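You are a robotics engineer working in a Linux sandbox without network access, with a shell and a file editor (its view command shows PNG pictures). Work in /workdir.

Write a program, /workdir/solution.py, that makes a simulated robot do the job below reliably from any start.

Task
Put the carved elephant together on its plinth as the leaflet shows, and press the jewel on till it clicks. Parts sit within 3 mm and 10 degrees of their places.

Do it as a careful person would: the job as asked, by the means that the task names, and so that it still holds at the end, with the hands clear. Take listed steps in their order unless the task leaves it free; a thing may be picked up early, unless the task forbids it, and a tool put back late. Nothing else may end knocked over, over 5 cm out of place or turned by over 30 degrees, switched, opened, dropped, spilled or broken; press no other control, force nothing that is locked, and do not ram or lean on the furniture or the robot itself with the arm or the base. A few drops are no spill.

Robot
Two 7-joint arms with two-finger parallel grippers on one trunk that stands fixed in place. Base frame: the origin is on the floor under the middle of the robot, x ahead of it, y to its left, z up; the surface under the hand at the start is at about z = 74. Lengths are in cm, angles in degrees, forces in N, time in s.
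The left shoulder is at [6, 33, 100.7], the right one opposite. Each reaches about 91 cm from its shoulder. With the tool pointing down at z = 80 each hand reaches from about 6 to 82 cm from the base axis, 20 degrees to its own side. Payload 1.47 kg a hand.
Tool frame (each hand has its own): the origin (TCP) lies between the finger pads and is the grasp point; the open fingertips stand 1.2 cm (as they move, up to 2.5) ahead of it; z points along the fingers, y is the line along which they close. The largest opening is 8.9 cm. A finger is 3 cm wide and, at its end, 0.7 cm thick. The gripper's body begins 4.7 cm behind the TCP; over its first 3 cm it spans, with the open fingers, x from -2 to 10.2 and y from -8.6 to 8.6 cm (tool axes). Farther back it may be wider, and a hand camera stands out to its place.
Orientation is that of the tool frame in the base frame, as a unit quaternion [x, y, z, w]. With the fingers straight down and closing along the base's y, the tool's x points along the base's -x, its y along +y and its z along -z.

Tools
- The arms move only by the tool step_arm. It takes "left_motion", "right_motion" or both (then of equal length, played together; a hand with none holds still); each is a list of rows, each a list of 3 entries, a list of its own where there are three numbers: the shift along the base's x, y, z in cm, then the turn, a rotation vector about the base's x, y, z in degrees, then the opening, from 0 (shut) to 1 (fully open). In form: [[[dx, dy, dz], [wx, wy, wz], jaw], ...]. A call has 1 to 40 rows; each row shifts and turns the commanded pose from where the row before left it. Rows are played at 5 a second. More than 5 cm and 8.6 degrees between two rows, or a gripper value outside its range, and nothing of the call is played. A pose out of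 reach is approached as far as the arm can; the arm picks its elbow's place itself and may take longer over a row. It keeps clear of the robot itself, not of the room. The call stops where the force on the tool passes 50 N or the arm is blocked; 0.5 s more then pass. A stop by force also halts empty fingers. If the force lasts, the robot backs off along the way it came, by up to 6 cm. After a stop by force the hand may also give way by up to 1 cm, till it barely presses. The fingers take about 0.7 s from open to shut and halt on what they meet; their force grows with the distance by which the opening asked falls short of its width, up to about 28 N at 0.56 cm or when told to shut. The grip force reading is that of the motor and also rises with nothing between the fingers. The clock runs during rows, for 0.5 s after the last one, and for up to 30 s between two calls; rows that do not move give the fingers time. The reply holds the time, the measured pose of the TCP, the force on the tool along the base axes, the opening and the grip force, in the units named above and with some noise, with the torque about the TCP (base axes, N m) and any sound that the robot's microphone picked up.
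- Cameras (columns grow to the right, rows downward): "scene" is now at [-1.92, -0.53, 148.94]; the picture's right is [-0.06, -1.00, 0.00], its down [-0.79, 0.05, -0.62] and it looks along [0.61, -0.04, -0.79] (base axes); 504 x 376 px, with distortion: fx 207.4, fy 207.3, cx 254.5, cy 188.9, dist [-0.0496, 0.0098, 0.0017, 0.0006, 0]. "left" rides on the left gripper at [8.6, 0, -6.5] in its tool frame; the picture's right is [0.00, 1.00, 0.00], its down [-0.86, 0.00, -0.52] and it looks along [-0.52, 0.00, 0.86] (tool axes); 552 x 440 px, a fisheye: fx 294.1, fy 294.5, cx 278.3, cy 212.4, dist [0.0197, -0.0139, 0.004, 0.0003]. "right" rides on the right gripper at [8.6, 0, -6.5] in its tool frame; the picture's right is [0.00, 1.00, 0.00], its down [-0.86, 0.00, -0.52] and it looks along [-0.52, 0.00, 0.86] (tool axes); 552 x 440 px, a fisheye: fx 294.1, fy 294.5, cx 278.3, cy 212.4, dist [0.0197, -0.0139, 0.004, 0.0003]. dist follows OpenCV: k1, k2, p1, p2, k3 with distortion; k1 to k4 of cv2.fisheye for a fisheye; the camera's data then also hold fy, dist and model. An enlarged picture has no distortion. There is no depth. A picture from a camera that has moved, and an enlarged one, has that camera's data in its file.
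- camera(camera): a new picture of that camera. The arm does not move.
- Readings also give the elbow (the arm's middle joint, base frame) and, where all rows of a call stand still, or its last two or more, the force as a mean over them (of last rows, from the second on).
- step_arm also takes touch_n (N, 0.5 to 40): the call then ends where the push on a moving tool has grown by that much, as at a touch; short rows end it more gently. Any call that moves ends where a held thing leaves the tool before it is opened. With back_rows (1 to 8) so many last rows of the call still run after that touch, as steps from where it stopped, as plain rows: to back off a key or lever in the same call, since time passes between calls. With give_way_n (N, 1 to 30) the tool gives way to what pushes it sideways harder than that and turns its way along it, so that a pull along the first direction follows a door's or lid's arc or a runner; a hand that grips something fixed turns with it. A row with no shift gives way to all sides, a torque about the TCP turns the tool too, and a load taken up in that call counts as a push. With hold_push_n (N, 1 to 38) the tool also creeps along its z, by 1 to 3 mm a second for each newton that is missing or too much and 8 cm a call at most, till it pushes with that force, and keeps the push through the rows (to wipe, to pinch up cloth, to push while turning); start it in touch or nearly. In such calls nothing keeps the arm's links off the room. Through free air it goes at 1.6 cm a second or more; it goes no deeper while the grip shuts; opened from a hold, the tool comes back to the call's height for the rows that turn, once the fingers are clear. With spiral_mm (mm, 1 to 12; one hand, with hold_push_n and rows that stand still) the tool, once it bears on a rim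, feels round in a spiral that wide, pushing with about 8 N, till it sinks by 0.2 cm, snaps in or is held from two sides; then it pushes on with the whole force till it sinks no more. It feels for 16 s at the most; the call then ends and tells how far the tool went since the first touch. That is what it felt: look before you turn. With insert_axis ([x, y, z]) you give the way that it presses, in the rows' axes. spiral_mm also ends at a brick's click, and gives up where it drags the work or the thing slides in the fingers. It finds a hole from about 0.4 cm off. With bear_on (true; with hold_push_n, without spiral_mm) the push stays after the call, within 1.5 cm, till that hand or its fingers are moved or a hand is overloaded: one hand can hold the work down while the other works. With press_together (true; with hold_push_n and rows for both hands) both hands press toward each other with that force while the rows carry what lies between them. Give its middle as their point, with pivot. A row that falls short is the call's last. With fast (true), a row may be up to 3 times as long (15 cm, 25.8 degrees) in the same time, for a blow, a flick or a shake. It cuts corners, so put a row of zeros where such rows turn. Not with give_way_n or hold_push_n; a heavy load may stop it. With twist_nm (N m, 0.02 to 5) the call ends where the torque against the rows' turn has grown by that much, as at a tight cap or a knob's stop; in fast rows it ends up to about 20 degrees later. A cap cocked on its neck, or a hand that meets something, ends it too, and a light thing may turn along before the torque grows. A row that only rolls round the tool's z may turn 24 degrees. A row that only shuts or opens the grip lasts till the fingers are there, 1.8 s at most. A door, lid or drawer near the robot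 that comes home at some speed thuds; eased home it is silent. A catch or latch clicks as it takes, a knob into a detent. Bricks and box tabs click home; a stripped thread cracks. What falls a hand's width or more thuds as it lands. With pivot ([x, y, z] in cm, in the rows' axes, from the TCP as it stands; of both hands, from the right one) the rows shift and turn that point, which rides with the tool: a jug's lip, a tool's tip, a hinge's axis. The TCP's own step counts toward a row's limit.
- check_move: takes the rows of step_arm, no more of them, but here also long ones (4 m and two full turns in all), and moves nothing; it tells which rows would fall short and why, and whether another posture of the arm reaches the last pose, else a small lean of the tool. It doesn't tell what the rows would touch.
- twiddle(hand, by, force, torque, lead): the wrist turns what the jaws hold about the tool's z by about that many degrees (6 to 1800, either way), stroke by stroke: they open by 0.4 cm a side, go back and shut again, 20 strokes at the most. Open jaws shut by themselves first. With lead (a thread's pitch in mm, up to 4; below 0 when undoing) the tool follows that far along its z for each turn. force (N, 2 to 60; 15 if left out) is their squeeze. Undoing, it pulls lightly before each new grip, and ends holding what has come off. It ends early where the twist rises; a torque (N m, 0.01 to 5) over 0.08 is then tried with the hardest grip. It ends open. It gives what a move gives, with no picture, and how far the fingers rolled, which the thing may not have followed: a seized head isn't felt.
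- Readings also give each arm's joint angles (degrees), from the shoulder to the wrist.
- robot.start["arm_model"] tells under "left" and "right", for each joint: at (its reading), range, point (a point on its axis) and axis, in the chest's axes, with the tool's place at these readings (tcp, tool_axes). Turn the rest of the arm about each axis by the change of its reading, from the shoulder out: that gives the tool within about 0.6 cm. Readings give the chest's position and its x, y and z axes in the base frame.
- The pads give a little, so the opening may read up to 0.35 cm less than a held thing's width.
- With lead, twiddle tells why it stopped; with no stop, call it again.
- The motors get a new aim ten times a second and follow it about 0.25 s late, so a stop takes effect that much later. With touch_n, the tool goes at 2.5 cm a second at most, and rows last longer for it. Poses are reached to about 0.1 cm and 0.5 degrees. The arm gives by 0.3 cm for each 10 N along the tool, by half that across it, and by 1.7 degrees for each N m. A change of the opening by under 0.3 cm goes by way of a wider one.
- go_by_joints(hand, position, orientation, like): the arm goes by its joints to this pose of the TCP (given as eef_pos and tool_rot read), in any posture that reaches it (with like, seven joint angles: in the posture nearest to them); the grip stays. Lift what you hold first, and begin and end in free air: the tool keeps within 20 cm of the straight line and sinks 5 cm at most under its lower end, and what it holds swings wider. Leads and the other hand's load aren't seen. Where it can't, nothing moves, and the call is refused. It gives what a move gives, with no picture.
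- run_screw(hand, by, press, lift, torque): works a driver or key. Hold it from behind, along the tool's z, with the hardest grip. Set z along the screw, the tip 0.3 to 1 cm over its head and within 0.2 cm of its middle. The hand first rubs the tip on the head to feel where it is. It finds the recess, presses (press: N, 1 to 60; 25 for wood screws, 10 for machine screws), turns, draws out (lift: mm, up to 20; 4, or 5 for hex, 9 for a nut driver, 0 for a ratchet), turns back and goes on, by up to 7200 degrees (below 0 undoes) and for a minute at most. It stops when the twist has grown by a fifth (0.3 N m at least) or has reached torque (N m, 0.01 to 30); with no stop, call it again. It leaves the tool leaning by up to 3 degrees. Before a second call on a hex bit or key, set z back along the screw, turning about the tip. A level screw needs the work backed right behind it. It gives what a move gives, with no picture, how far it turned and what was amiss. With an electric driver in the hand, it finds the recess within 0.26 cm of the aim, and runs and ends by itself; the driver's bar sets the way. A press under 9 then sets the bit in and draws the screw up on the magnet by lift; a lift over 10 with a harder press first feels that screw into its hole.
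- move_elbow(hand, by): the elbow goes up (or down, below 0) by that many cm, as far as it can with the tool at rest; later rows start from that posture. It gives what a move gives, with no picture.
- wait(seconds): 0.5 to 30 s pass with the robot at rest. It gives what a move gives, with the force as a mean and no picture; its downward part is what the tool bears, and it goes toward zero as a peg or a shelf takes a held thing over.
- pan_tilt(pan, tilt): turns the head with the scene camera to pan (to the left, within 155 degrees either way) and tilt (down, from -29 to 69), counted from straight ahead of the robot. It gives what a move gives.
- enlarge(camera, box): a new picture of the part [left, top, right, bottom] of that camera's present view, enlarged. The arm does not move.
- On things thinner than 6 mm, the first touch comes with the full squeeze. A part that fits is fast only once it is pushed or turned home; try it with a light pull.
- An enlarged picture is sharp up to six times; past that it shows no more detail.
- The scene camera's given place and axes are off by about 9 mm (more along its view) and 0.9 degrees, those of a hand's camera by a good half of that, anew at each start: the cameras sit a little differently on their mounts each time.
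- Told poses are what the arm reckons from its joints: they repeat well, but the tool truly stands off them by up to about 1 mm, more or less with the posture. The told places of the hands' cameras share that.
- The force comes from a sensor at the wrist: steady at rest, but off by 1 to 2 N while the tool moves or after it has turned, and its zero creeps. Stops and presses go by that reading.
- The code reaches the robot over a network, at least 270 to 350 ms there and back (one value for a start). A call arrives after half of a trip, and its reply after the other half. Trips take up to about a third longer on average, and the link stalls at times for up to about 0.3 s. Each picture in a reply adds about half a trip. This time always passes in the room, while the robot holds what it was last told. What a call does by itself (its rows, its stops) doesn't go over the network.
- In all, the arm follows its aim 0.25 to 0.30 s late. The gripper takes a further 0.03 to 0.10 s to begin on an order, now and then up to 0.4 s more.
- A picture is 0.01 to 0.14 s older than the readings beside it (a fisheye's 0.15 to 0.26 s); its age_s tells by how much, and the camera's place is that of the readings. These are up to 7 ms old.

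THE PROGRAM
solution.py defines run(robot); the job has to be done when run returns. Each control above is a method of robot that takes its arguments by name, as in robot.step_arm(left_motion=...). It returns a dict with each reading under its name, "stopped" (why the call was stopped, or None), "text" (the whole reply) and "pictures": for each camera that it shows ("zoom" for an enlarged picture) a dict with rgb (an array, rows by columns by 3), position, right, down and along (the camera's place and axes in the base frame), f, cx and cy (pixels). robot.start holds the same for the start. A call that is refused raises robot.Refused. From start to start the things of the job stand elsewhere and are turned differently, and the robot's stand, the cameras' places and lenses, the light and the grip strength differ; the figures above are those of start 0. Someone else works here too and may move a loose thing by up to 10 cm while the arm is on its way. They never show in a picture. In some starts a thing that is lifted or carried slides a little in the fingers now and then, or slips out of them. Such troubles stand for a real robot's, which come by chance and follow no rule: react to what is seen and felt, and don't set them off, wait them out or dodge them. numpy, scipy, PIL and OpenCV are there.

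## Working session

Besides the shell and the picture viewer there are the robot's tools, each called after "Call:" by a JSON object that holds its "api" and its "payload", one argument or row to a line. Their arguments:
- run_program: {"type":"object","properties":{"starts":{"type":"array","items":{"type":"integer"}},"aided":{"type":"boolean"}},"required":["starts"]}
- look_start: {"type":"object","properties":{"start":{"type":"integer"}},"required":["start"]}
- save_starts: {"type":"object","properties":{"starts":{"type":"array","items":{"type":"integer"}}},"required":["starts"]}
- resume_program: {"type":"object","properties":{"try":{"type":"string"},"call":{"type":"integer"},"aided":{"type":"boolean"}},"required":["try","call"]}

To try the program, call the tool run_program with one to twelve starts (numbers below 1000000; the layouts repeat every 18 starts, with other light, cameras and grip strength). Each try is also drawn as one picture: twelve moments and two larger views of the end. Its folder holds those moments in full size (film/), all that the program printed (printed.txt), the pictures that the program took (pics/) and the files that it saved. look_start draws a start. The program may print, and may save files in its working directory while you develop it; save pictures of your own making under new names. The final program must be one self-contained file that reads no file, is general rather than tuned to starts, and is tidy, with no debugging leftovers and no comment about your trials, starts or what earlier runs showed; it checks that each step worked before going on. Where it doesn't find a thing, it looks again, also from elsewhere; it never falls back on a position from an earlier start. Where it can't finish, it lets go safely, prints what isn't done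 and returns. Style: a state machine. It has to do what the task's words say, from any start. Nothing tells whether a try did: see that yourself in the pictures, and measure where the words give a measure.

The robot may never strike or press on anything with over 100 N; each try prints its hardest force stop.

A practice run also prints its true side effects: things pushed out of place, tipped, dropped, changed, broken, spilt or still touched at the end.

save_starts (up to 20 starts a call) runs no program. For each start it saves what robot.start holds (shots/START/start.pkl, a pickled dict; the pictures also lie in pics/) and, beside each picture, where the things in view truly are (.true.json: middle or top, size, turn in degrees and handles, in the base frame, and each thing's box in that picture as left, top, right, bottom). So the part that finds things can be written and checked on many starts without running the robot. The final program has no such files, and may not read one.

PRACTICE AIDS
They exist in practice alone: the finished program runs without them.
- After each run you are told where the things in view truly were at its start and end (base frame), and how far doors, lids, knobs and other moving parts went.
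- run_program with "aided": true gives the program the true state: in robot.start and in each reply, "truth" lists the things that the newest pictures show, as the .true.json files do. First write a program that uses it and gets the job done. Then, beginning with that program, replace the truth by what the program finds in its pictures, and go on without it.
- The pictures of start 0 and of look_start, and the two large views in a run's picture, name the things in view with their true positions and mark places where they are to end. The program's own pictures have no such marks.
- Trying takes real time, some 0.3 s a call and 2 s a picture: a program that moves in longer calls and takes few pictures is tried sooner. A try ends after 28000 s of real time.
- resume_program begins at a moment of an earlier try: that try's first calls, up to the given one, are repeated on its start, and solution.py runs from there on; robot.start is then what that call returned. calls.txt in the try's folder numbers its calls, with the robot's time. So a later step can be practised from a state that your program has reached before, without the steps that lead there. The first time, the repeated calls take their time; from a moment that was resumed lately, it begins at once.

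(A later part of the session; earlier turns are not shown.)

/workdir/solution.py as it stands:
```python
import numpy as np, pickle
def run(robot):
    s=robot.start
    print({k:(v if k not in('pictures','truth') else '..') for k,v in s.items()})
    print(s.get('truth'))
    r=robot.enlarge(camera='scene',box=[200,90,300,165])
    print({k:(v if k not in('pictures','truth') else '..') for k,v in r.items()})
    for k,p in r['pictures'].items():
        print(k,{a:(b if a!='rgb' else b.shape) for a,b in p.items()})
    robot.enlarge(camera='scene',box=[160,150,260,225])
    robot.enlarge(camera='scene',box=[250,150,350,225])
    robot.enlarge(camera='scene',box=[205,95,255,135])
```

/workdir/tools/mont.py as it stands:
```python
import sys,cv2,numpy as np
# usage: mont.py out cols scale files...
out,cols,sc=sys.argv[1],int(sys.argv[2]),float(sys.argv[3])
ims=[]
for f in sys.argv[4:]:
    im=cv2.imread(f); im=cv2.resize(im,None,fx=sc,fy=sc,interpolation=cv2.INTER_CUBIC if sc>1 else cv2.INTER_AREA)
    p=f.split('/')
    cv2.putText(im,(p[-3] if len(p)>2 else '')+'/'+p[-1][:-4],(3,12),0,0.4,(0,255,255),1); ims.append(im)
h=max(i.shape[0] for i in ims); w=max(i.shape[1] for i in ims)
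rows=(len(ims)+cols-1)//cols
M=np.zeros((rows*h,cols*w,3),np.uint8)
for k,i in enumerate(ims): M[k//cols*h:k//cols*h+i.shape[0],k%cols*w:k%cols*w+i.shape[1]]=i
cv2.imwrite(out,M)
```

View /workdir/v/a.png

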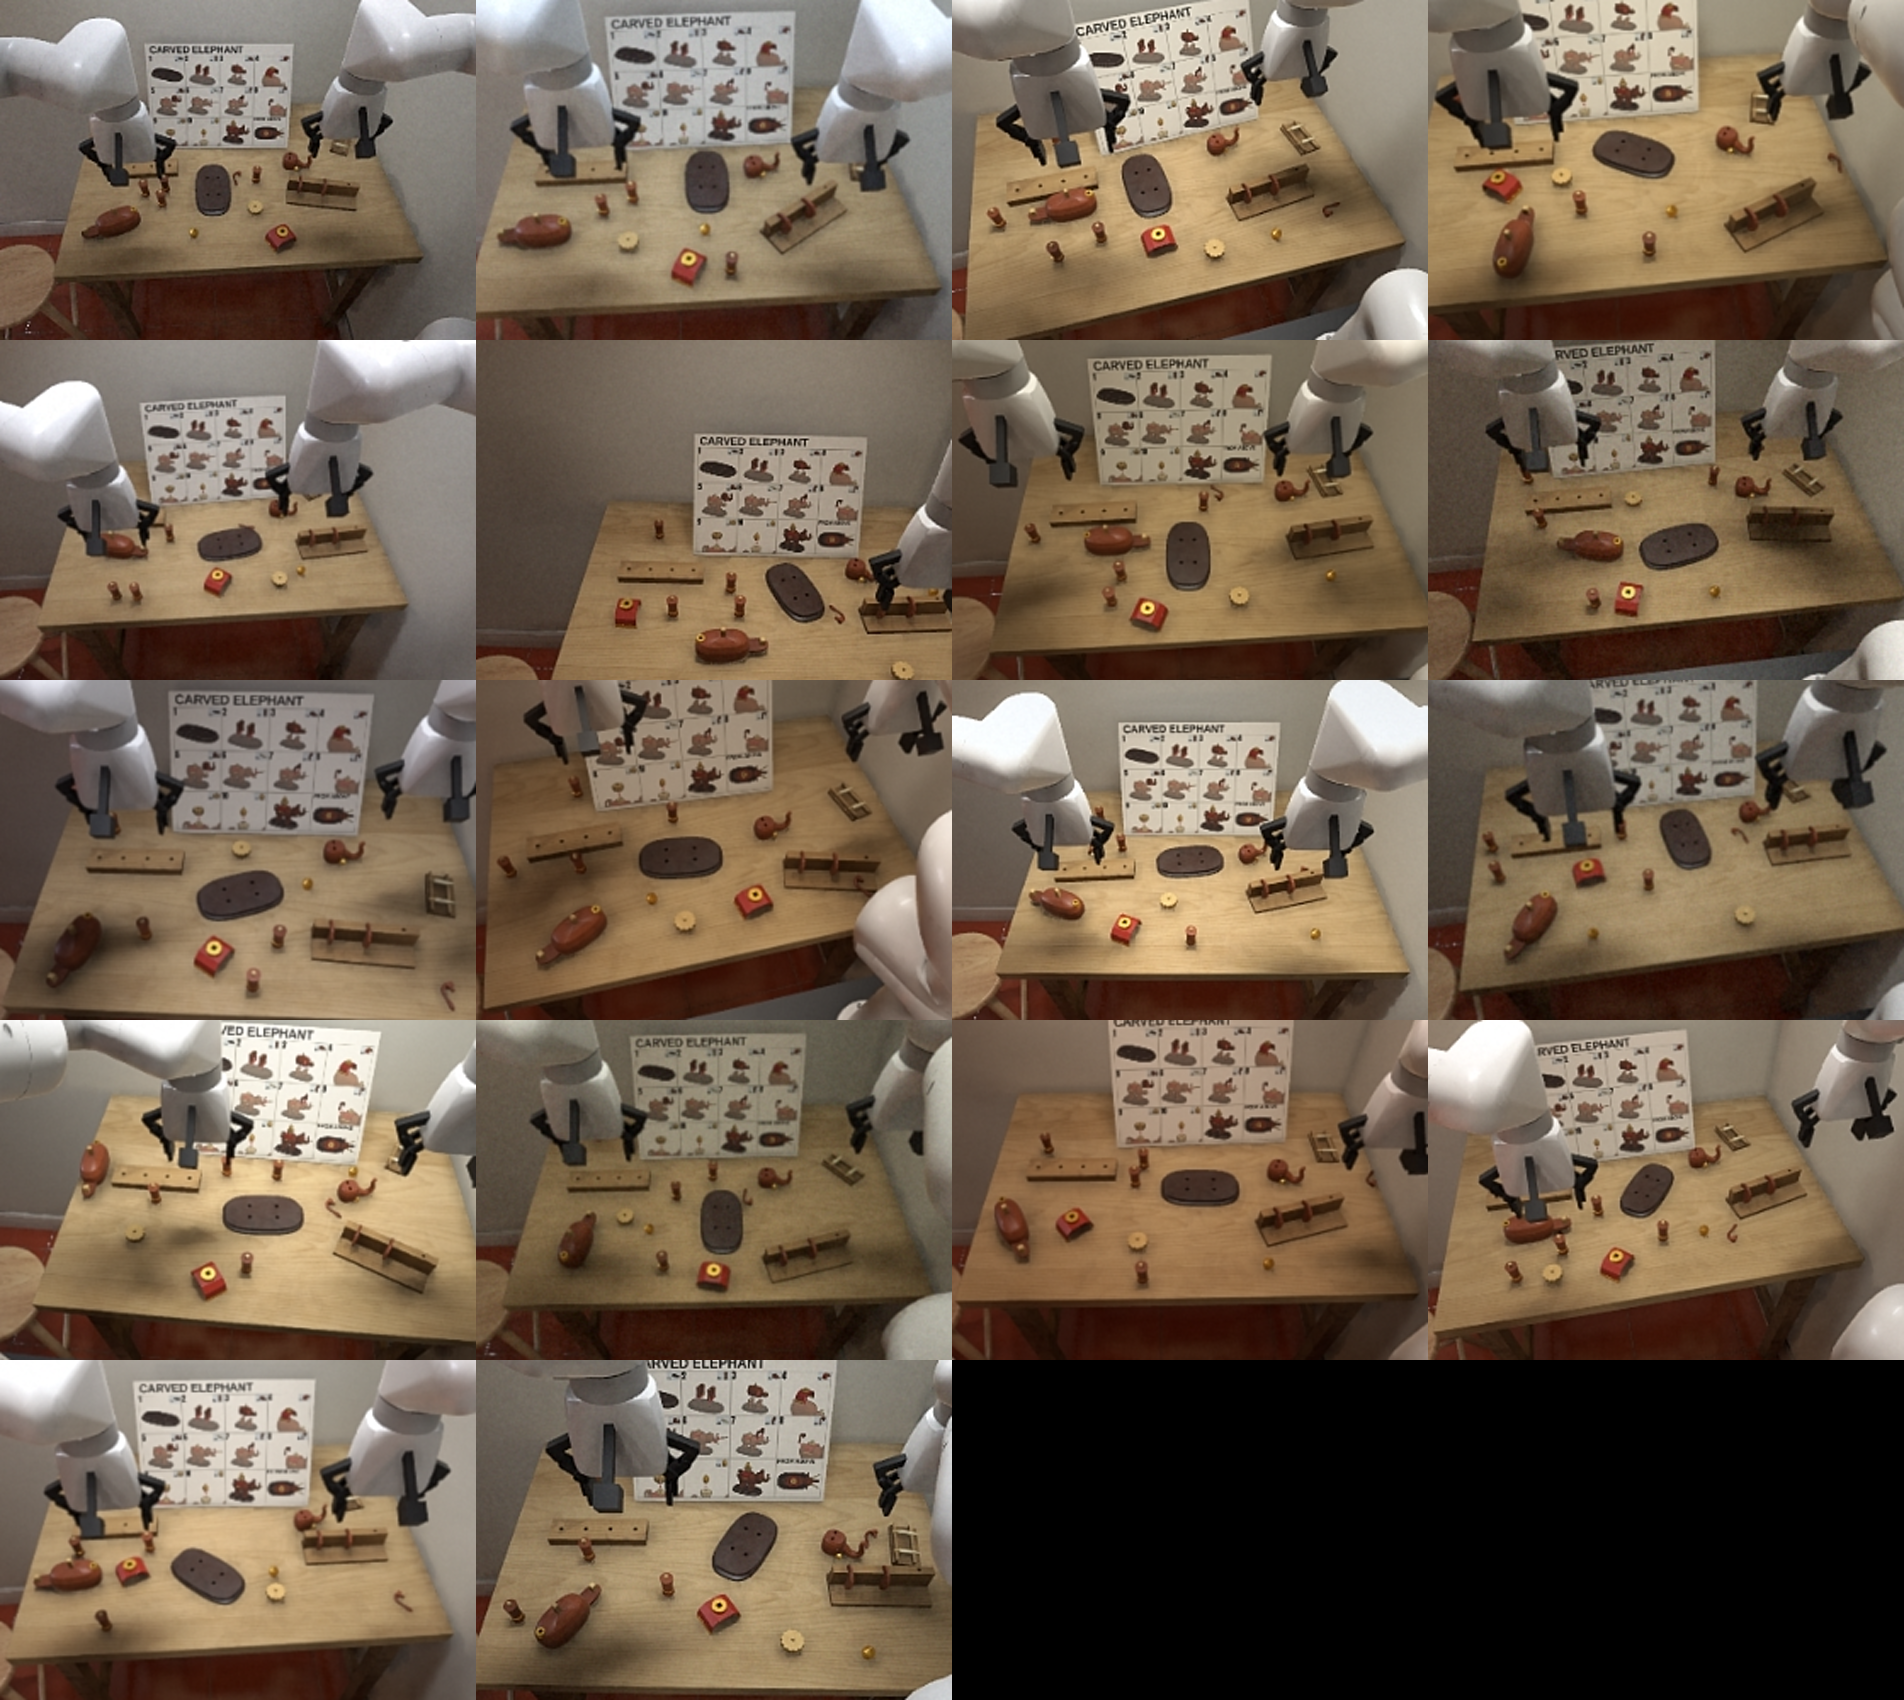

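```bash
cd /workdir; cat > tools/lay2.py <<'EOF'
import json,glob,pickle,cv2,numpy as np
A={}
for s in range(18):
    T={}
    for c in ('scene','left','right'):
        for t in json.load(open(f'shots/{s}/pics/000_{c}.true.json'))['things']:
            T[(t['name'],tuple(t['centre']))]=t
    for k in sorted(T): t=T[k]; A.setdefault(t['name'],[]).append(f"{s}:({t['centre'][0]:.0f},{t['centre'][1]:.0f}"+(f",{t['yaw']:.0f}" if t['name'][-3:] not in('leg','cup','wel') else '')+(f",t{t['tilt']},z{t['centre'][2]}" if 'tail' in t['name'] else '')+")")
    st=pickle.load(open(f'shots/{s}/start.pkl','rb'))
    print(s,[(c,p['rgb'].shape[:2],p['f']) for c,p in st['pictures'].items()],st['pictures']['scene']['position'])
for k,v in A.items():
    if 'ear' in k and 'holder' not in k: continue
    print(k,' '.join(v))
EOF
python3 tools/lay2.py
```

```text
0 [('scene', (376, 504), 207.4), ('right', (440, 552), 294.1), ('left', (440, 552), 294.1)] [ -1.92  -0.53 148.94]
1 [('scene', (376, 504), 263.3), ('right', (440, 552), 294.1), ('left', (440, 552), 294.1)] [ -1.78  -0.38 149.12]
2 [('scene', (376, 504), 237.4), ('right', (440, 552), 294.1), ('left', (440, 552), 294.1)] [ -2.39  -1.99 148.66]
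3 [('scene', (376, 504), 279.2), ('right', (440, 552), 294.1), ('left', (440, 552), 294.1)] [ -2.06  -1.04 148.83]
4 [('scene', (376, 504), 208.8), ('right', (440, 552), 294.1), ('left', (440, 552), 294.1)] [ -1.65  -0.67 149.31]
5 [('scene', (376, 504), 260.1), ('right', (440, 552), 294.1), ('left', (440, 552), 294.1)] [ -0.76   0.22 150.74]
6 [('scene', (376, 504), 228.2), ('right', (440, 552), 294.1), ('left', (440, 552), 294.1)] [ -2.34  -0.5  148.43]
7 [('scene', (376, 504), 229.4), ('right', (440, 552), 294.1), ('left', (440, 552), 294.1)] [ -2.45  -0.78 148.34]
8 [('scene', (376, 504), 264.9), ('right', (440, 552), 294.1), ('left', (440, 552), 294.1)] [ -1.9    0.27 148.95]
9 [('scene', (376, 504), 254.2), ('right', (440, 552), 294.1), ('left', (440, 552), 294.1)] [ -2.27  -1.78 147.33]
10 [('scene', (376, 504), 224.7), ('right', (440, 552), 294.1), ('left', (440, 552), 294.1)] [-1.8100e+00 -3.0000e-02  1.4905e+02]
11 [('scene', (376, 504), 250.1), ('right', (440, 552), 294.1), ('left', (440, 552), 294.1)] [ -2.27  -1.26 148.62]
12 [('scene', (376, 504), 242.1), ('right', (440, 552), 294.1), ('left', (440, 552), 294.1)] [ -2.23   0.6  148.57]
13 [('scene', (376, 504), 230.6), ('right', (440, 552), 294.1), ('left', (440, 552), 294.1)] [-2.2300e+00  1.0000e-02  1.4855e+02]
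14 [('scene', (376, 504), 256.3), ('right', (440, 552), 294.1), ('left', (440, 552), 294.1)] [ -2.    -0.26 148.81]
15 [('scene', (376, 504), 244.1), ('right', (440, 552), 294.1), ('left', (440, 552), 294.1)] [ -1.82  -1.38 149.2 ]
16 [('scene', (376, 504), 246.5), ('right', (440, 552), 294.1), ('left', (440, 552), 294.1)] [ -1.95  -0.51 148.89]
17 [('scene', (376, 504), 268.0), ('right', (440, 552), 294.1), ('left', (440, 552), 294.1)] [ -2.13   0.19 148.67]
ear holder 0:(56,-32,-101) 1:(53,-25,-58) 2:(44,-35,-83) 3:(47,-30,-68) 4:(61,-34,-86) 5:(62,-42,-86) 6:(48,-37,-83) 7:(46,-38,-97) 8:(40,-23,-94) 9:(39,-38,-106) 13:(40,-23,-76) 14:(53,-28,-75) 15:(62,-39,-77) 16:(59,-31,-90) 17:(46,-33,-91)
elephant body 0:(49,24,111) 1:(52,30,93) 2:(51,11,92) 3:(46,19,-14) 4:(62,24,-105) 5:(52,-4,-85) 6:(50,12,-91) 7:(45,8,77) 8:(36,31,160) 9:(36,15,119) 10:(54,31,69) 11:(42,18,145) 12:(59,38,-177) 13:(46,27,-14) 14:(51,33,-153) 15:(62,16,-89) 16:(54,32,95) 17:(39,25,-34)
elephant head 0:(68,-27,-102) 1:(68,-18,-82) 2:(61,-29,-78) 3:(66,-26,-129) 4:(74,-22,-104) 5:(74,-36,-112) 6:(62,-31,-89) 7:(57,-32,-101) 8:(62,-22,-92) 9:(53,-30,-85) 10:(70,-18,-64) 11:(66,-35,-82) 12:(59,-23,-77) 13:(62,-19,-97) 14:(66,-26,-116) 15:(77,-27,-92) 16:(68,-24,-72) 17:(55,-27,-118)
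elephant leg 0:(56,12) 0:(59,16) 0:(61,11) 0:(63,-14) 1:(42,-8) 1:(57,17) 1:(60,11) 1:(79,27) 2:(40,13) 2:(42,4) 2:(51,25) 2:(72,11) 3:(42,-5) 3:(53,7) 3:(82,29) 3:(84,34) 4:(47,18) 4:(47,23) 4:(66,11) 4:(80,36) 5:(61,9) 5:(62,-6) 5:(69,-4) 5:(88,15) 6:(35,13) 6:(41,11) 6:(52,31) 6:(59,-9) 7:(31,7) 7:(52,19) 7:(61,-23) 7:(67,23) 8:(31,-2) 8:(40,-7) 8:(41,18) 8:(68,29) 9:(51,12) 9:(54,27) 9:(60,-9) 9:(73,11) 10:(43,-1) 10:(72,17) 10:(73,25) 10:(84,25) 11:(48,-6) 11:(55,25) 11:(64,-2) 11:(64,27) 12:(37,1) 12:(53,22) 12:(62,-5) 12:(62,7) 13:(39,8) 13:(58,6) 13:(64,-3) 13:(80,28) 14:(40,6) 14:(64,8) 14:(70,6) 14:(76,30) 15:(50,20) 15:(54,-12) 15:(55,10) 15:(65,2) 16:(42,22) 16:(61,30) 16:(62,14) 16:(88,26) 17:(38,35) 17:(44,7) 17:(52,24) 17:(76,26)
elephant tail 0:(64,-9,-76,t90,z74.5) 1:(86,-39,45,t90,z74.5) 2:(37,-47,178,t90,z74.5) 3:(60,-47,69,t90,z74.5) 4:(69,-11,179,t100,z75.1) 5:(63,-27,137,t90,z74.5) 6:(64,-12,141,t90,z74.5) 7:(72,-37,49,t90,z74.5) 8:(30,-37,-66,t90,z74.5) 9:(34,-44,-44,t77,z75.2) 10:(64,-32,-12,t105,z75.1) 11:(60,-30,92,t90,z74.5) 12:(54,-18,-33,t90,z74.5) 13:(58,-12,-109,t90,z74.5) 14:(66,-48,-135,t90,z74.5) 15:(53,-28,-143,t90,z74.5) 16:(44,-41,-42,t90,z74.5) 17:(58,-34,-92,t90,z74.5)
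flame jewel 0:(46,3) 1:(52,-4) 2:(34,-32) 3:(51,-10) 4:(52,-24) 5:(70,-51) 6:(38,-34) 7:(31,-17) 8:(54,-13) 9:(41,-1) 10:(45,-30) 11:(39,6) 12:(65,-23) 13:(49,12) 14:(43,-19) 15:(55,-21) 16:(53,-14) 17:(32,-28)
lotus cup 0:(53,-13) 1:(49,11) 2:(34,-18) 3:(61,11) 4:(50,-18) 5:(47,-37) 6:(34,-14) 7:(58,-2) 8:(63,0) 9:(34,-6) 10:(54,4) 11:(38,-25) 12:(43,25) 13:(52,18) 14:(48,7) 15:(49,13) 16:(47,-13) 17:(34,-15)
oval plinth 0:(61,-2,-1) 1:(66,-5,179) 2:(54,-8,-176) 3:(67,-4,61) 4:(63,-6,-81) 5:(69,-19,21) 6:(46,-4,177) 7:(44,-12,101) 8:(51,0,-71) 9:(50,-9,-99) 10:(68,-1,96) 11:(61,-17,-173) 12:(51,-2,-86) 13:(51,-5,-2) 14:(63,-7,-91) 15:(70,-11,-36) 16:(54,1,-130) 17:(56,-8,151)
saddle 0:(43,-18,26) 1:(43,-0,-119) 2:(39,-8,5) 3:(60,23,145) 4:(50,-2,55) 5:(61,19,-92) 6:(32,5,-23) 7:(31,0,74) 8:(37,5,-124) 9:(36,-21,12) 10:(46,14,68) 11:(54,6,9) 12:(34,8,125) 13:(36,-2,169) 14:(53,21,-142) 15:(49,-1,-129) 16:(55,18,-156) 17:(40,-2,33)
wooden tusk 0:(75,-43,-115) 0:(80,-45,-115) 1:(66,-41,-102) 1:(71,-42,-102) 2:(57,-49,-81) 2:(62,-48,-81) 3:(76,-35,-105) 3:(81,-36,-105) 4:(83,-34,-64) 4:(88,-31,-64) 5:(76,-47,-99) 5:(81,-48,-99) 6:(64,-41,-81) 6:(69,-41,-81) 7:(58,-48,-60) 7:(63,-46,-61) 8:(50,-40,-101) 8:(55,-41,-101) 9:(55,-52,-77) 9:(60,-50,-77) 10:(80,-37,-67) 10:(84,-35,-67) 11:(72,-48,-73) 11:(77,-47,-73) 12:(69,-35,-115) 12:(74,-37,-115) 13:(65,-39,-52) 13:(69,-36,-52) 14:(74,-38,-89) 14:(79,-38,-89) 15:(84,-38,-75) 15:(88,-37,-75) 16:(75,-36,-80) 16:(80,-36,-80) 17:(54,-40,-99) 17:(59,-41,-99)
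leg holder 10:(65,24,-87) 11:(64,13,-90) 12:(59,23,-90)
```

```bash
cd /workdir; mkdir -p dev; cat > dev/xlib.py <<'EOF'
import numpy as np, cv2, time, pickle
from scipy.spatial.transform import Rotation as Rot
def unit(v):
    v=np.asarray(v,float); return v/np.linalg.norm(v)
def rz(a): return Rot.from_euler('z',a,degrees=True).as_matrix()
def ry(a): return Rot.from_euler('y',a,degrees=True).as_matrix()
def rx(a): return Rot.from_euler('x',a,degrees=True).as_matrix()
DOWN=np.diag([-1.,1,-1])
CAMP=np.array([8.6,0,-6.5]); CAMA=unit([-0.5168,0,0.8561])
class X:
    def __init__(s,robot):
        s.r=robot; s.last=robot.start; s.jaw={h:robot.start[h+'_width']/8.9 for h in('left','right')}; s.log=[]
        for h in s.jaw:
            if s.jaw[h]>0.98: s.jaw[h]=1.0
    def pose(s,h):
        return np.array(s.last[h+'_eef_pos']),Rot.from_quat(s.last[h+'_tool_rot']).as_matrix()
    def note(s,r,h,tag=''):
        if h+'_eef_pos' in r: s.last=r
        print(tag,r.get('clock'),r.get(h+'_eef_pos'),'F',r.get(h+'_contact_force'),'w',r.get(h+'_width'),r.get(h+'_finger_force'),'q',r.get(h+'_joint angles'),r['stopped'],list(r.get('pictures',{})))
    def move(s,h,p=None,R=None,jaw=None,step=4.,astep=8.,**kw):
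        p0,R0=s.pose(h)
        p=p0 if p is None else np.array(p,float); R=R0 if R is None else R
        if jaw is not None: s.jaw[h]=jaw
        w=Rot.from_matrix(R@R0.T).as_rotvec(degrees=True); d=p-p0
        n=int(max(1,np.ceil(np.linalg.norm(d)/step),np.ceil(np.linalg.norm(w)/astep)))
        rows=[[(d/n).tolist(),(w/n).tolist(),s.jaw[h]]]*n
        t=time.time()
        r=s.r.step_arm(**{h+'_motion':rows},**kw); s.note(r,h,'move %.1fs'%(time.time()-t)); return r
    def view(s,h,target,dist,az,el):
        """camera looks at target with heading az, elevation el below the level"""
        R=rz(az)@ry(el-58.88)@DOWN
        c=np.array(target)-dist*(R@CAMA)
        return c-R@CAMP,R
    def zoom(s,h,target=None,mag=3,tag=''):
        if target is None: u,v=278.3,212.4
        else:
            p,R=s.pose(h); q=R.T@(np.array(target)-p)-CAMP
            x,y,z=q[1],q@np.array([-0.8561,0,-0.5168]),q@CAMA
            th=np.arctan2(np.hypot(x,y),z); td=th*(1+0.0197*th**2-0.0139*th**4)
            u=278.3+294.1*td*x/np.hypot(x,y); v=212.4+294.5*td*y/np.hypot(x,y)
        a,b=276/mag,220/mag
        u=np.clip(u,a,552-a); v=np.clip(v,b,440-b)
        t=time.time()
        box=[int(u-a),int(v-b),int(u+a),int(v+b)]
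        r=s.r.enlarge(camera=h,box=box)
        z=r['pictures']['zoom']
        print('zoom %.1fs'%(time.time()-t),tag,box,r['text'],{k:(v if k!='rgb' else v.shape) for k,v in z.items()})
        s.log.append(dict(tag=tag,hand=h,pic=z,pose=s.pose(h),width=s.last[h+'_width'],truth=r.get('truth'),q=s.last[h+'_joint angles']))
        return z
    def cam(s,h,tag=''):
        t=time.time()
        r=s.r.camera(camera=h); z=r['pictures'][h]
        print('cam %.1fs'%(time.time()-t),tag)
        if h!='scene': s.log.append(dict(tag=tag,hand=h,pic=z,pose=s.pose(h),width=s.last[h+'_width'],truth=r.get('truth'),q=s.last[h+'_joint angles']))
        return z
    def save(s): pickle.dump(s.log,open('log.pkl','wb'))
EOF
cat > dev/e1.py <<'EOF'
def run(robot):
    x=X(robot)
    import os,sys
    print(os.getcwd(),os.cpu_count(),sys.version,[a for a in dir(robot) if a[0]!='_'])
    r=x.move('left',[45,35,105],rz(10)@DOWN)
    print(r['text'])
    h='right'
    P=[60.6,-2.1,75.8]
    x.move(h,*x.view(h,P,28,20,80)); x.cam(h); x.zoom(h,P,2,'plinth')
    T=[64.2,-9.3,74.5]
    x.move(h,*x.view(h,T,22,20,85)); x.zoom(h,T,5,'tail'); x.zoom(h,[62.8,-14.4,77.2],5,'leg')
    x.move(h,*x.view(h,[68.2,-27.1,77],22,0,85));x.zoom(h,[68.2,-27.1,77],3.5,'head')
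    x.move(h,*x.view(h,[68.2,-27.1,77],24,0,40));x.zoom(h,[68.2,-27.1,77],3.5,'head');x.zoom(h,[62.8,-14.4,77.2],4,'leg');x.zoom(h,[56.2,-31.9,78.1],3,'ear');x.zoom(h,[77.7,-43.7,75.7],5,'tusk')
    print(robot.check_move(right_motion=[[[0,0,10],[0,0,90],1]])['text'])
    print(robot.check_move(right_motion=[[[0,0,10],[0,0,-90],1],[[40,0,0],[0,0,0],1]])['text'])
    x.move(h,*x.view(h,[82,-3,88],30,15,15))
    x.cam(h);x.cam('scene')
    for y in (5,-11):
        for z in (92,82): x.zoom(h,[82,y,z],2.7,'leaflet')
    x.save()
EOF
cat dev/xlib.py dev/e1.py > solution.py
```

```text
(no output)
```

Call:
{"api": "run_program", "payload": {
  "starts": [0],
  "aided": true
}}

```text
start 0: the program ran to its end; ended at 20 s after 23 calls; force stops 0; side effects: none; picture: runs/003_start0/film.png
truly, at the start (base frame, cm): oval plinth middle [60.6, -2.1, 74.9], turned -1.0 degrees; elephant leg middle [55.6, 11.7, 77.2], turned 141.0 degrees; elephant leg middle [59.4, 16.5, 77.2], turned 169.0 degrees; elephant leg middle [62.8, -14.4, 77.2], turned -49.0 degrees; elephant leg middle [60.7, 11.0, 77.2], turned -166.0 degrees; elephant body middle [48.9, 24.2, 77.9], turned 111.0 degrees; elephant head middle [68.2, -27.1, 77.0], turned -102.0 degrees; elephant ear middle [57.4, -25.4, 78.1], turned 79.0 degrees; elephant ear middle [56.2, -31.9, 78.1], turned 79.0 degrees; elephant tail middle [64.2, -9.3, 74.5], turned -76.0 degrees; wooden tusk middle [75.4, -42.6, 75.7], turned -115.0 degrees; wooden tusk middle [80.0, -44.8, 75.7], turned -115.0 degrees; saddle middle [43.0, -18.4, 76.2], turned 26.0 degrees; lotus cup middle [52.6, -13.0, 75.5], turned 96.0 degrees; flame jewel middle [45.7, 3.3, 75.7], turned -39.0 degrees; ear holder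 middle [56.1, -31.9, 76.6], turned -101.0 degrees
truly, at the end (base frame, cm): oval plinth middle [60.6, -2.1, 74.9], turned -1.0 degrees; elephant leg middle [55.6, 11.7, 77.2], turned 141.0 degrees; elephant leg middle [59.4, 16.5, 77.2], turned 169.0 degrees; elephant leg middle [62.8, -14.4, 77.2], turned -49.0 degrees; elephant leg middle [60.7, 11.0, 77.2], turned -166.0 degrees; elephant body middle [48.9, 24.2, 77.9], turned 111.0 degrees; elephant head middle [68.2, -27.1, 77.0], turned -102.0 degrees; elephant ear middle [57.4, -25.4, 78.1], turned 79.0 degrees; elephant ear middle [56.2, -31.9, 78.1], turned 79.0 degrees; elephant tail middle [64.2, -9.3, 74.5], turned -76.0 degrees; wooden tusk middle [75.4, -42.6, 75.7], turned -115.0 degrees; wooden tusk middle [80.0, -44.8, 75.7], turned -115.0 degrees; saddle middle [43.0, -18.4, 76.2], turned 26.0 degrees; lotus cup middle [52.6, -13.0, 75.5], turned 96.0 degrees; flame jewel middle [45.7, 3.3, 75.7], turned -39.0 degrees; leaflet middle [86.8, -5.4, 87.3], turned -92.0 degrees
b': (552, 552, 3)}
zoom 0.8s ear [96, 9, 280, 156] 2.13 times; it has an f, cx and cy of its own {'position': array([ 49.87, -27.09,  92.26]), 'right': array([ 7.0e-04,  1.0e+00, -2.2e-03]), 'down': array([0.6444, 0.0012, 0.7646]), 'along': array([ 0.7646, -0.002 , -0.6444]), 'f': 625.3, 'cx': 547.6, 'cy': 641.6, 'age_s': 0.198, 'rgb': (552, 552, 3)}
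zoom 0.8s tusk [83, 212, 194, 300] 3.68 times; it has an f, cx and cy of its own {'position': array([ 49.87, -27.09,  92.26]), 'right': array([ 8.0e-04,  1.0e+00, -2.2e-03]), 'down': array([0.6445, 0.0012, 0.7646]), 'along': array([ 0.7646, -0.002 , -0.6445]), 'f': 1082.8, 'cx': 870.6, 'cy': 81.8, 'age_s': 0.209, 'rgb': (552, 552, 3)}
right hand would fall short: row 1 (row 1: joint 7 at its end (1 is at the shoulder); short by 5.0 cm and 45.0 degrees; another posture of the arm reaches the last pose)
right hand would fall short: row 2 (row 2: the arm is stretched; short by 27.0 cm and 0.0 degrees; no clear posture reaches the last pose from here)
move 0.8s 17.1 [64.33, -7.61, 97.05] F [1.6, -0.7, -0.2] w 8.88 0.0 q [29.6, 12.4, -9.0, 120.1, -34.3, 5.0, -140.0] None []
cam 1.0s 
cam 0.5s 
zoom 0.8s leaflet [247, 172, 451, 335] 2.29 times; it has an f, cx and cy of its own {'position': array([ 53.99, -10.32,  95.69]), 'right': array([-0.2525,  0.9676,  0.0011]), 'down': array([0.2534, 0.0651, 0.9652]), 'along': array([ 0.9338,  0.244 , -0.2616]), 'f': 672.2, 'cx': 75.7, 'cy': 159.4, 'age_s': 0.209, 'rgb': (552, 552, 3)}
zoom 0.7s leaflet [241, 86, 446, 249] 2.29 times; it has an f, cx and cy of its own {'position': array([ 53.99, -10.32,  95.7 ]), 'right': array([-0.2525,  0.9676,  0.0011]), 'down': array([0.2534, 0.0651, 0.9652]), 'along': array([ 0.9338,  0.244 , -0.2616]), 'f': 672.9, 'cx': 90.9, 'cy': 402.2, 'age_s': 0.201, 'rgb': (552, 552, 3)}
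zoom 0.8s leaflet [93, 166, 298, 329] 2.23 times; it has an f, cx and cy of its own {'position': array([ 53.99, -10.32,  95.7 ]), 'right': array([-0.2525,  0.9676,  0.0011]), 'down': array([0.2534, 0.0651, 0.9652]), 'along': array([ 0.9338,  0.244 , -0.2616]), 'f': 655.8, 'cx': 505.5, 'cy': 176.8, 'age_s': 0.208, 'rgb': (552, 552, 3)}
zoom 0.7s leaflet [101, 70, 305, 233] 2.21 times; it has an f, cx and cy of its own {'position': array([ 53.99, -10.32,  95.7 ]), 'right': array([-0.2524,  0.9676,  0.0011]), 'down': array([0.2534, 0.0651, 0.9652]), 'along': array([ 0.9338,  0.244 , -0.2616]), 'f': 649.2, 'cx': 488.0, 'cy': 445.8, 'age_s': 0.219, 'rgb': (552, 552, 3)}
```

```bash
cd /workdir; cut -c1-420 runs/003_start0/printed.txt | head -48; ls runs/003_start0 runs/003_start0/pics
```

```text
/workdir/runs/003_start0 2 3.13.15 (main, Aug  5 2026, 12:25:43) [GCC 15.3.0] ['Refused', 'start']
move 0.9s 1.9 [44.91, 35.09, 105.05] F [-0.1, 0.2, 0.1] w 8.88 0.1 q [27.6, -19.7, -26.1, 120.9, -8.6, 77.0, -165.3] None []
clock: 1.9
left_eef_pos: [44.91, 35.09, 105.05]
left_tool_rot: [-0.086, 0.996, -0.002, 0.0]
left_contact_force: [-0.1, 0.2, 0.1]
left_wrist_torque: [-0.02, -0.01, 0.0]
left_width: 8.88
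left_finger_force: 0.1
left_joint angles: [27.6, -19.7, -26.1, 120.9, -8.6, 77.0, -165.3]
left_elbow: [2.21, 37.6, 129.9]
right_eef_pos: [46.25, -26.71, 102.27]
right_tool_rot: [0.0, 1.0, 0.0, 0.0]
right_contact_force: [0.0, -0.4, 0.2]
right_wrist_torque: [0.06, 0.0, 0.0]
right_width: 8.88
right_finger_force: 0.0
right_joint angles: [47.7, -16.8, -34.4, 121.8, -9.9, 72.5, -162.5]
right_elbow: [5.31, -38.2, 129.98]
left joints allow a turn about the tool's z of: [10.0, -350.0]
chest position: [0.0, 0.0, 100.72]
chest axes: [[1.0, 0.0, 0.0], [0.0, 1.0, 0.0], [0.0, 0.0, 1.0]]
head pan, tilt: [-3.6, 52.0]
move 1.2s 4.6 [59.75, -4.4, 94.97] F [-0.7, 0.4, 0.2] w 8.88 0.1 q [29.8, 60.8, -12.6, 25.2, 12.9, 113.4, -173.1] None []
cam 1.1s 
zoom 0.9s plinth [161, 117, 437, 337] 1.73 times; it has an f, cx and cy of its own {'position': array([ 53.98,  -6.19, 103.88]), 'right': array([-0.3095,  0.9509, -0.0067]), 'down': array([0.9295, 0.3039, 0.2091]), 'along': array([ 0.2008,  0.0585, -0.9779]), 'f': 508.5, 'cx': 227.4, 'cy': 243.2, 'age_s': 0.226, 'rgb': (552, 552, 3)}
move 0.6s 6.7 [59.89, -4.5, 94.72] F [-0.8, -0.4, 0.2] w 8.88 0.0 q [29.6, 61.2, -12.5, 24.9, 12.8, 113.4, -173.2] None []
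zoom 0.8s tail [167, 190, 278, 278] 4.66 times; it has an f, cx and cy of its own {'position': array([ 54.11,  -6.32, 103.59]), 'right': array([-0.3093,  0.9509, -0.0073]), 'down': array([0.9297, 0.304 , 0.2078]), 'along': array([ 0.1999,  0.0575, -0.9781]), 'f': 1371.3, 'cx': 553.0, 'cy': 168.0, 'age_s': 0.219, 'rgb': (552, 552, 3)}
zoom 0.9s leg [117, 168, 227, 256] 4.30 times; it has an f, cx and cy of its own {'position': array([ 54.11,  -6.32, 103.6 ]), 'right': array([-0.3094,  0.9509, -0.0074]), 'down': array([0.9296, 0.304 , 0.208 ]), 'along': array([ 0.2001,  0.0575, -0.9781]), 'f': 1264.6, 'cx': 774.4, 'cy': 277.7, 'age_s': 0.197, 'rgb': (552, 552, 3)}
move 0.7s 8.8 [61.86, -8.95, 93.62] F [-1.0, -0.6, -0.3] w 8.88 0.0 q [24.1, 65.2, -11.6, 19.4, 12.8, 115.9, -173.8] None []
zoom 0.8s head [14, 172, 172, 298] 2.06 times; it has an f, cx and cy of its own {'position': array([ 56.17, -10.4 , 102.59]), 'right': array([-2.521e-01,  9.677e-01,  4.000e-04]), 'down': array([0.9501, 0.2475, 0.1896]), 'along': array([ 0.1834,  0.0482, -0.9818]), 'f': 604.8, 'cx': 780.3, 'cy': 207.1, 'age_s': 0.212, 'rgb': (552, 552, 3)}
move 1.3s 12.4 [60.07, -27.11, 88.94] F [0.5, -0.9, 0.0] w 8.88 0.0 q [11.2, 9.0, -4.6, 126.3, -3.6, 26.1, -170.3] None []
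zoom 1.0s head [200, 150, 357, 276] 3.39 times; it has an f, cx and cy of its own {'position': array([ 49.87, -27.09,  92.26]), 'right': array([ 8.0e-04,  1.0e+00, -2.3e-03]), 'down': array([0.6445, 0.0012, 0.7646]), 'along': array([ 0.7646, -0.002 , -0.6445]), 'f': 995.6, 'cx': 275.1, 'cy': 273.5, 'age_s': 0.226, 'rgb': (552, 552, 3)}
zoom 0.7s leg [378, 115, 516, 225] 2.55 times; it has an f, cx and cy of its own {'position': array([ 49.87, -27.09,  92.26]), 'right': array([ 7.0e-04,  1.0e+00, -2.2e-03]), 'down': array([0.6444, 0.0012, 0.7647]), 'along': array([ 0.7647, -0.002 , -0.6444]), 'f': 750.6, 'cx': -264.5, 'cy': 422.2, 'age_s': 0.207, 'rgb': (552, 552, 3)}
zoom 0.8s ear [96, 9, 280, 156] 2.13 times; it has an f, cx and cy of its own {'position': array([ 49.87, -27.09,  92.26]), 'right': array([ 7.0e-04,  1.0e+00, -2.2e-03]), 'down': array([0.6444, 0.0012, 0.7646]), 'along': array([ 0.7646, -0.002 , -0.6444]), 'f': 625.3, 'cx': 547.6, 'cy': 641.6, 'age_s': 0.198, 'rgb': (552, 552, 3)}
zoom 0.8s tusk [83, 212, 194, 300] 3.68 times; it has an f, cx and cy of its own {'position': array([ 49.87, -27.09,  92.26]), 'right': array([ 8.0e-04,  1.0e+00, -2.2e-03]), 'down': array([0.6445, 0.0012, 0.7646]), 'along': array([ 0.7646, -0.002 , -0.6445]), 'f': 1082.8, 'cx': 870.6, 'cy': 81.8, 'age_s': 0.209, 'rgb': (552, 552, 3)}
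right hand would fall short: row 1 (row 1: joint 7 at its end (1 is at the shoulder); short by 5.0 cm and 45.0 degrees; another posture of the arm reaches the last pose)
right hand would fall short: row 2 (row 2: the arm is stretched; short by 27.0 cm and 0.0 degrees; no clear posture reaches the last pose from here)
move 0.8s 17.1 [64.33, -7.61, 97.05] F [1.6, -0.7, -0.2] w 8.88 0.0 q [29.6, 12.4, -9.0, 120.1, -34.3, 5.0, -140.0] None []
cam 1.0s 
cam 0.5s 
zoom 0.8s leaflet [247, 172, 451, 335] 2.29 times; it has an f, cx and cy of its own {'position': array([ 53.99, -10.32,  95.69]), 'right': array([-0.2525,  0.9676,  0.0011]), 'down': array([0.2534, 0.0651, 0.9652]), 'along': array([ 0.9338,  0.244 , -0.2616]), 'f': 672.2, 'cx': 75.7, 'cy': 159.4, 'age_s': 0.209, 'rgb': (552, 552, 3)}
zoom 0.7s leaflet [241, 86, 446, 249] 2.29 times; it has an f, cx and cy of its own {'position': array([ 53.99, -10.32,  95.7 ]), 'right': array([-0.2525,  0.9676,  0.0011]), 'down': array([0.2534, 0.0651, 0.9652]), 'along': array([ 0.9338,  0.244 , -0.2616]), 'f': 672.9, 'cx': 90.9, 'cy': 402.2, 'age_s': 0.201, 'rgb': (552, 552, 3)}
zoom 0.8s leaflet [93, 166, 298, 329] 2.23 times; it has an f, cx and cy of its own {'position': array([ 53.99, -10.32,  95.7 ]), 'right': array([-0.2525,  0.9676,  0.0011]), 'down': array([0.2534, 0.0651, 0.9652]), 'along': array([ 0.9338,  0.244 , -0.2616]), 'f': 655.8, 'cx': 505.5, 'cy': 176.8, 'age_s': 0.208, 'rgb': (552, 552, 3)}
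zoom 0.7s leaflet [101, 70, 305, 233] 2.21 times; it has an f, cx and cy of its own {'position': array([ 53.99, -10.32,  95.7 ]), 'right': array([-0.2524,  0.9676,  0.0011]), 'down': array([0.2534, 0.0651, 0.9652]), 'along': array([ 0.9338,  0.244 , -0.2616]), 'f': 649.2, 'cx': 488.0, 'cy': 445.8, 'age_s': 0.219, 'rgb': (552, 552, 3)}
runs/003_start0:
calls.txt
film
film.png
log.pkl
pics
printed.txt
solution.py

runs/003_start0/pics:
000_left.json
000_left.png
000_right.json
000_right.png
000_scene.json
000_scene.png
003_right.json
003_right.png
004_zoom.json
004_zoom.png
007_zoom.json
007_zoom.png
008_zoom.json
008_zoom.png
010_zoom.json
010_zoom.png
013_zoom.json
013_zoom.png
014_zoom.json
014_zoom.png
015_zoom.json
015_zoom.png
016_zoom.json
016_zoom.png
020_right.json
020_right.png
021_scene.json
021_scene.png
022_zoom.json
022_zoom.png
023_zoom.json
023_zoom.png
024_zoom.json
024_zoom.png
025_zoom.json
025_zoom.png
```

```bash
cd /workdir; python3 tools/mont.py v/a.png 3 1.15 runs/003_start0/pics/{003_right,004_zoom,007_zoom,008_zoom,010_zoom,013_zoom,014_zoom,015_zoom,016_zoom}.png; python3 - <<'EOF'
import cv2,numpy as np
I=[cv2.resize(cv2.imread(f'/workdir/runs/003_start0/pics/0{k}_zoom.png')[::-1,::-1],None,fx=1.5,fy=1.5,interpolation=cv2.INTER_CUBIC) for k in (22,24,23,25)]
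cv2.imwrite('/workdir/v/b.png',np.vstack([np.hstack(I[:2]),np.hstack(I[2:])]))
EOF
```

```text
(no output)
```

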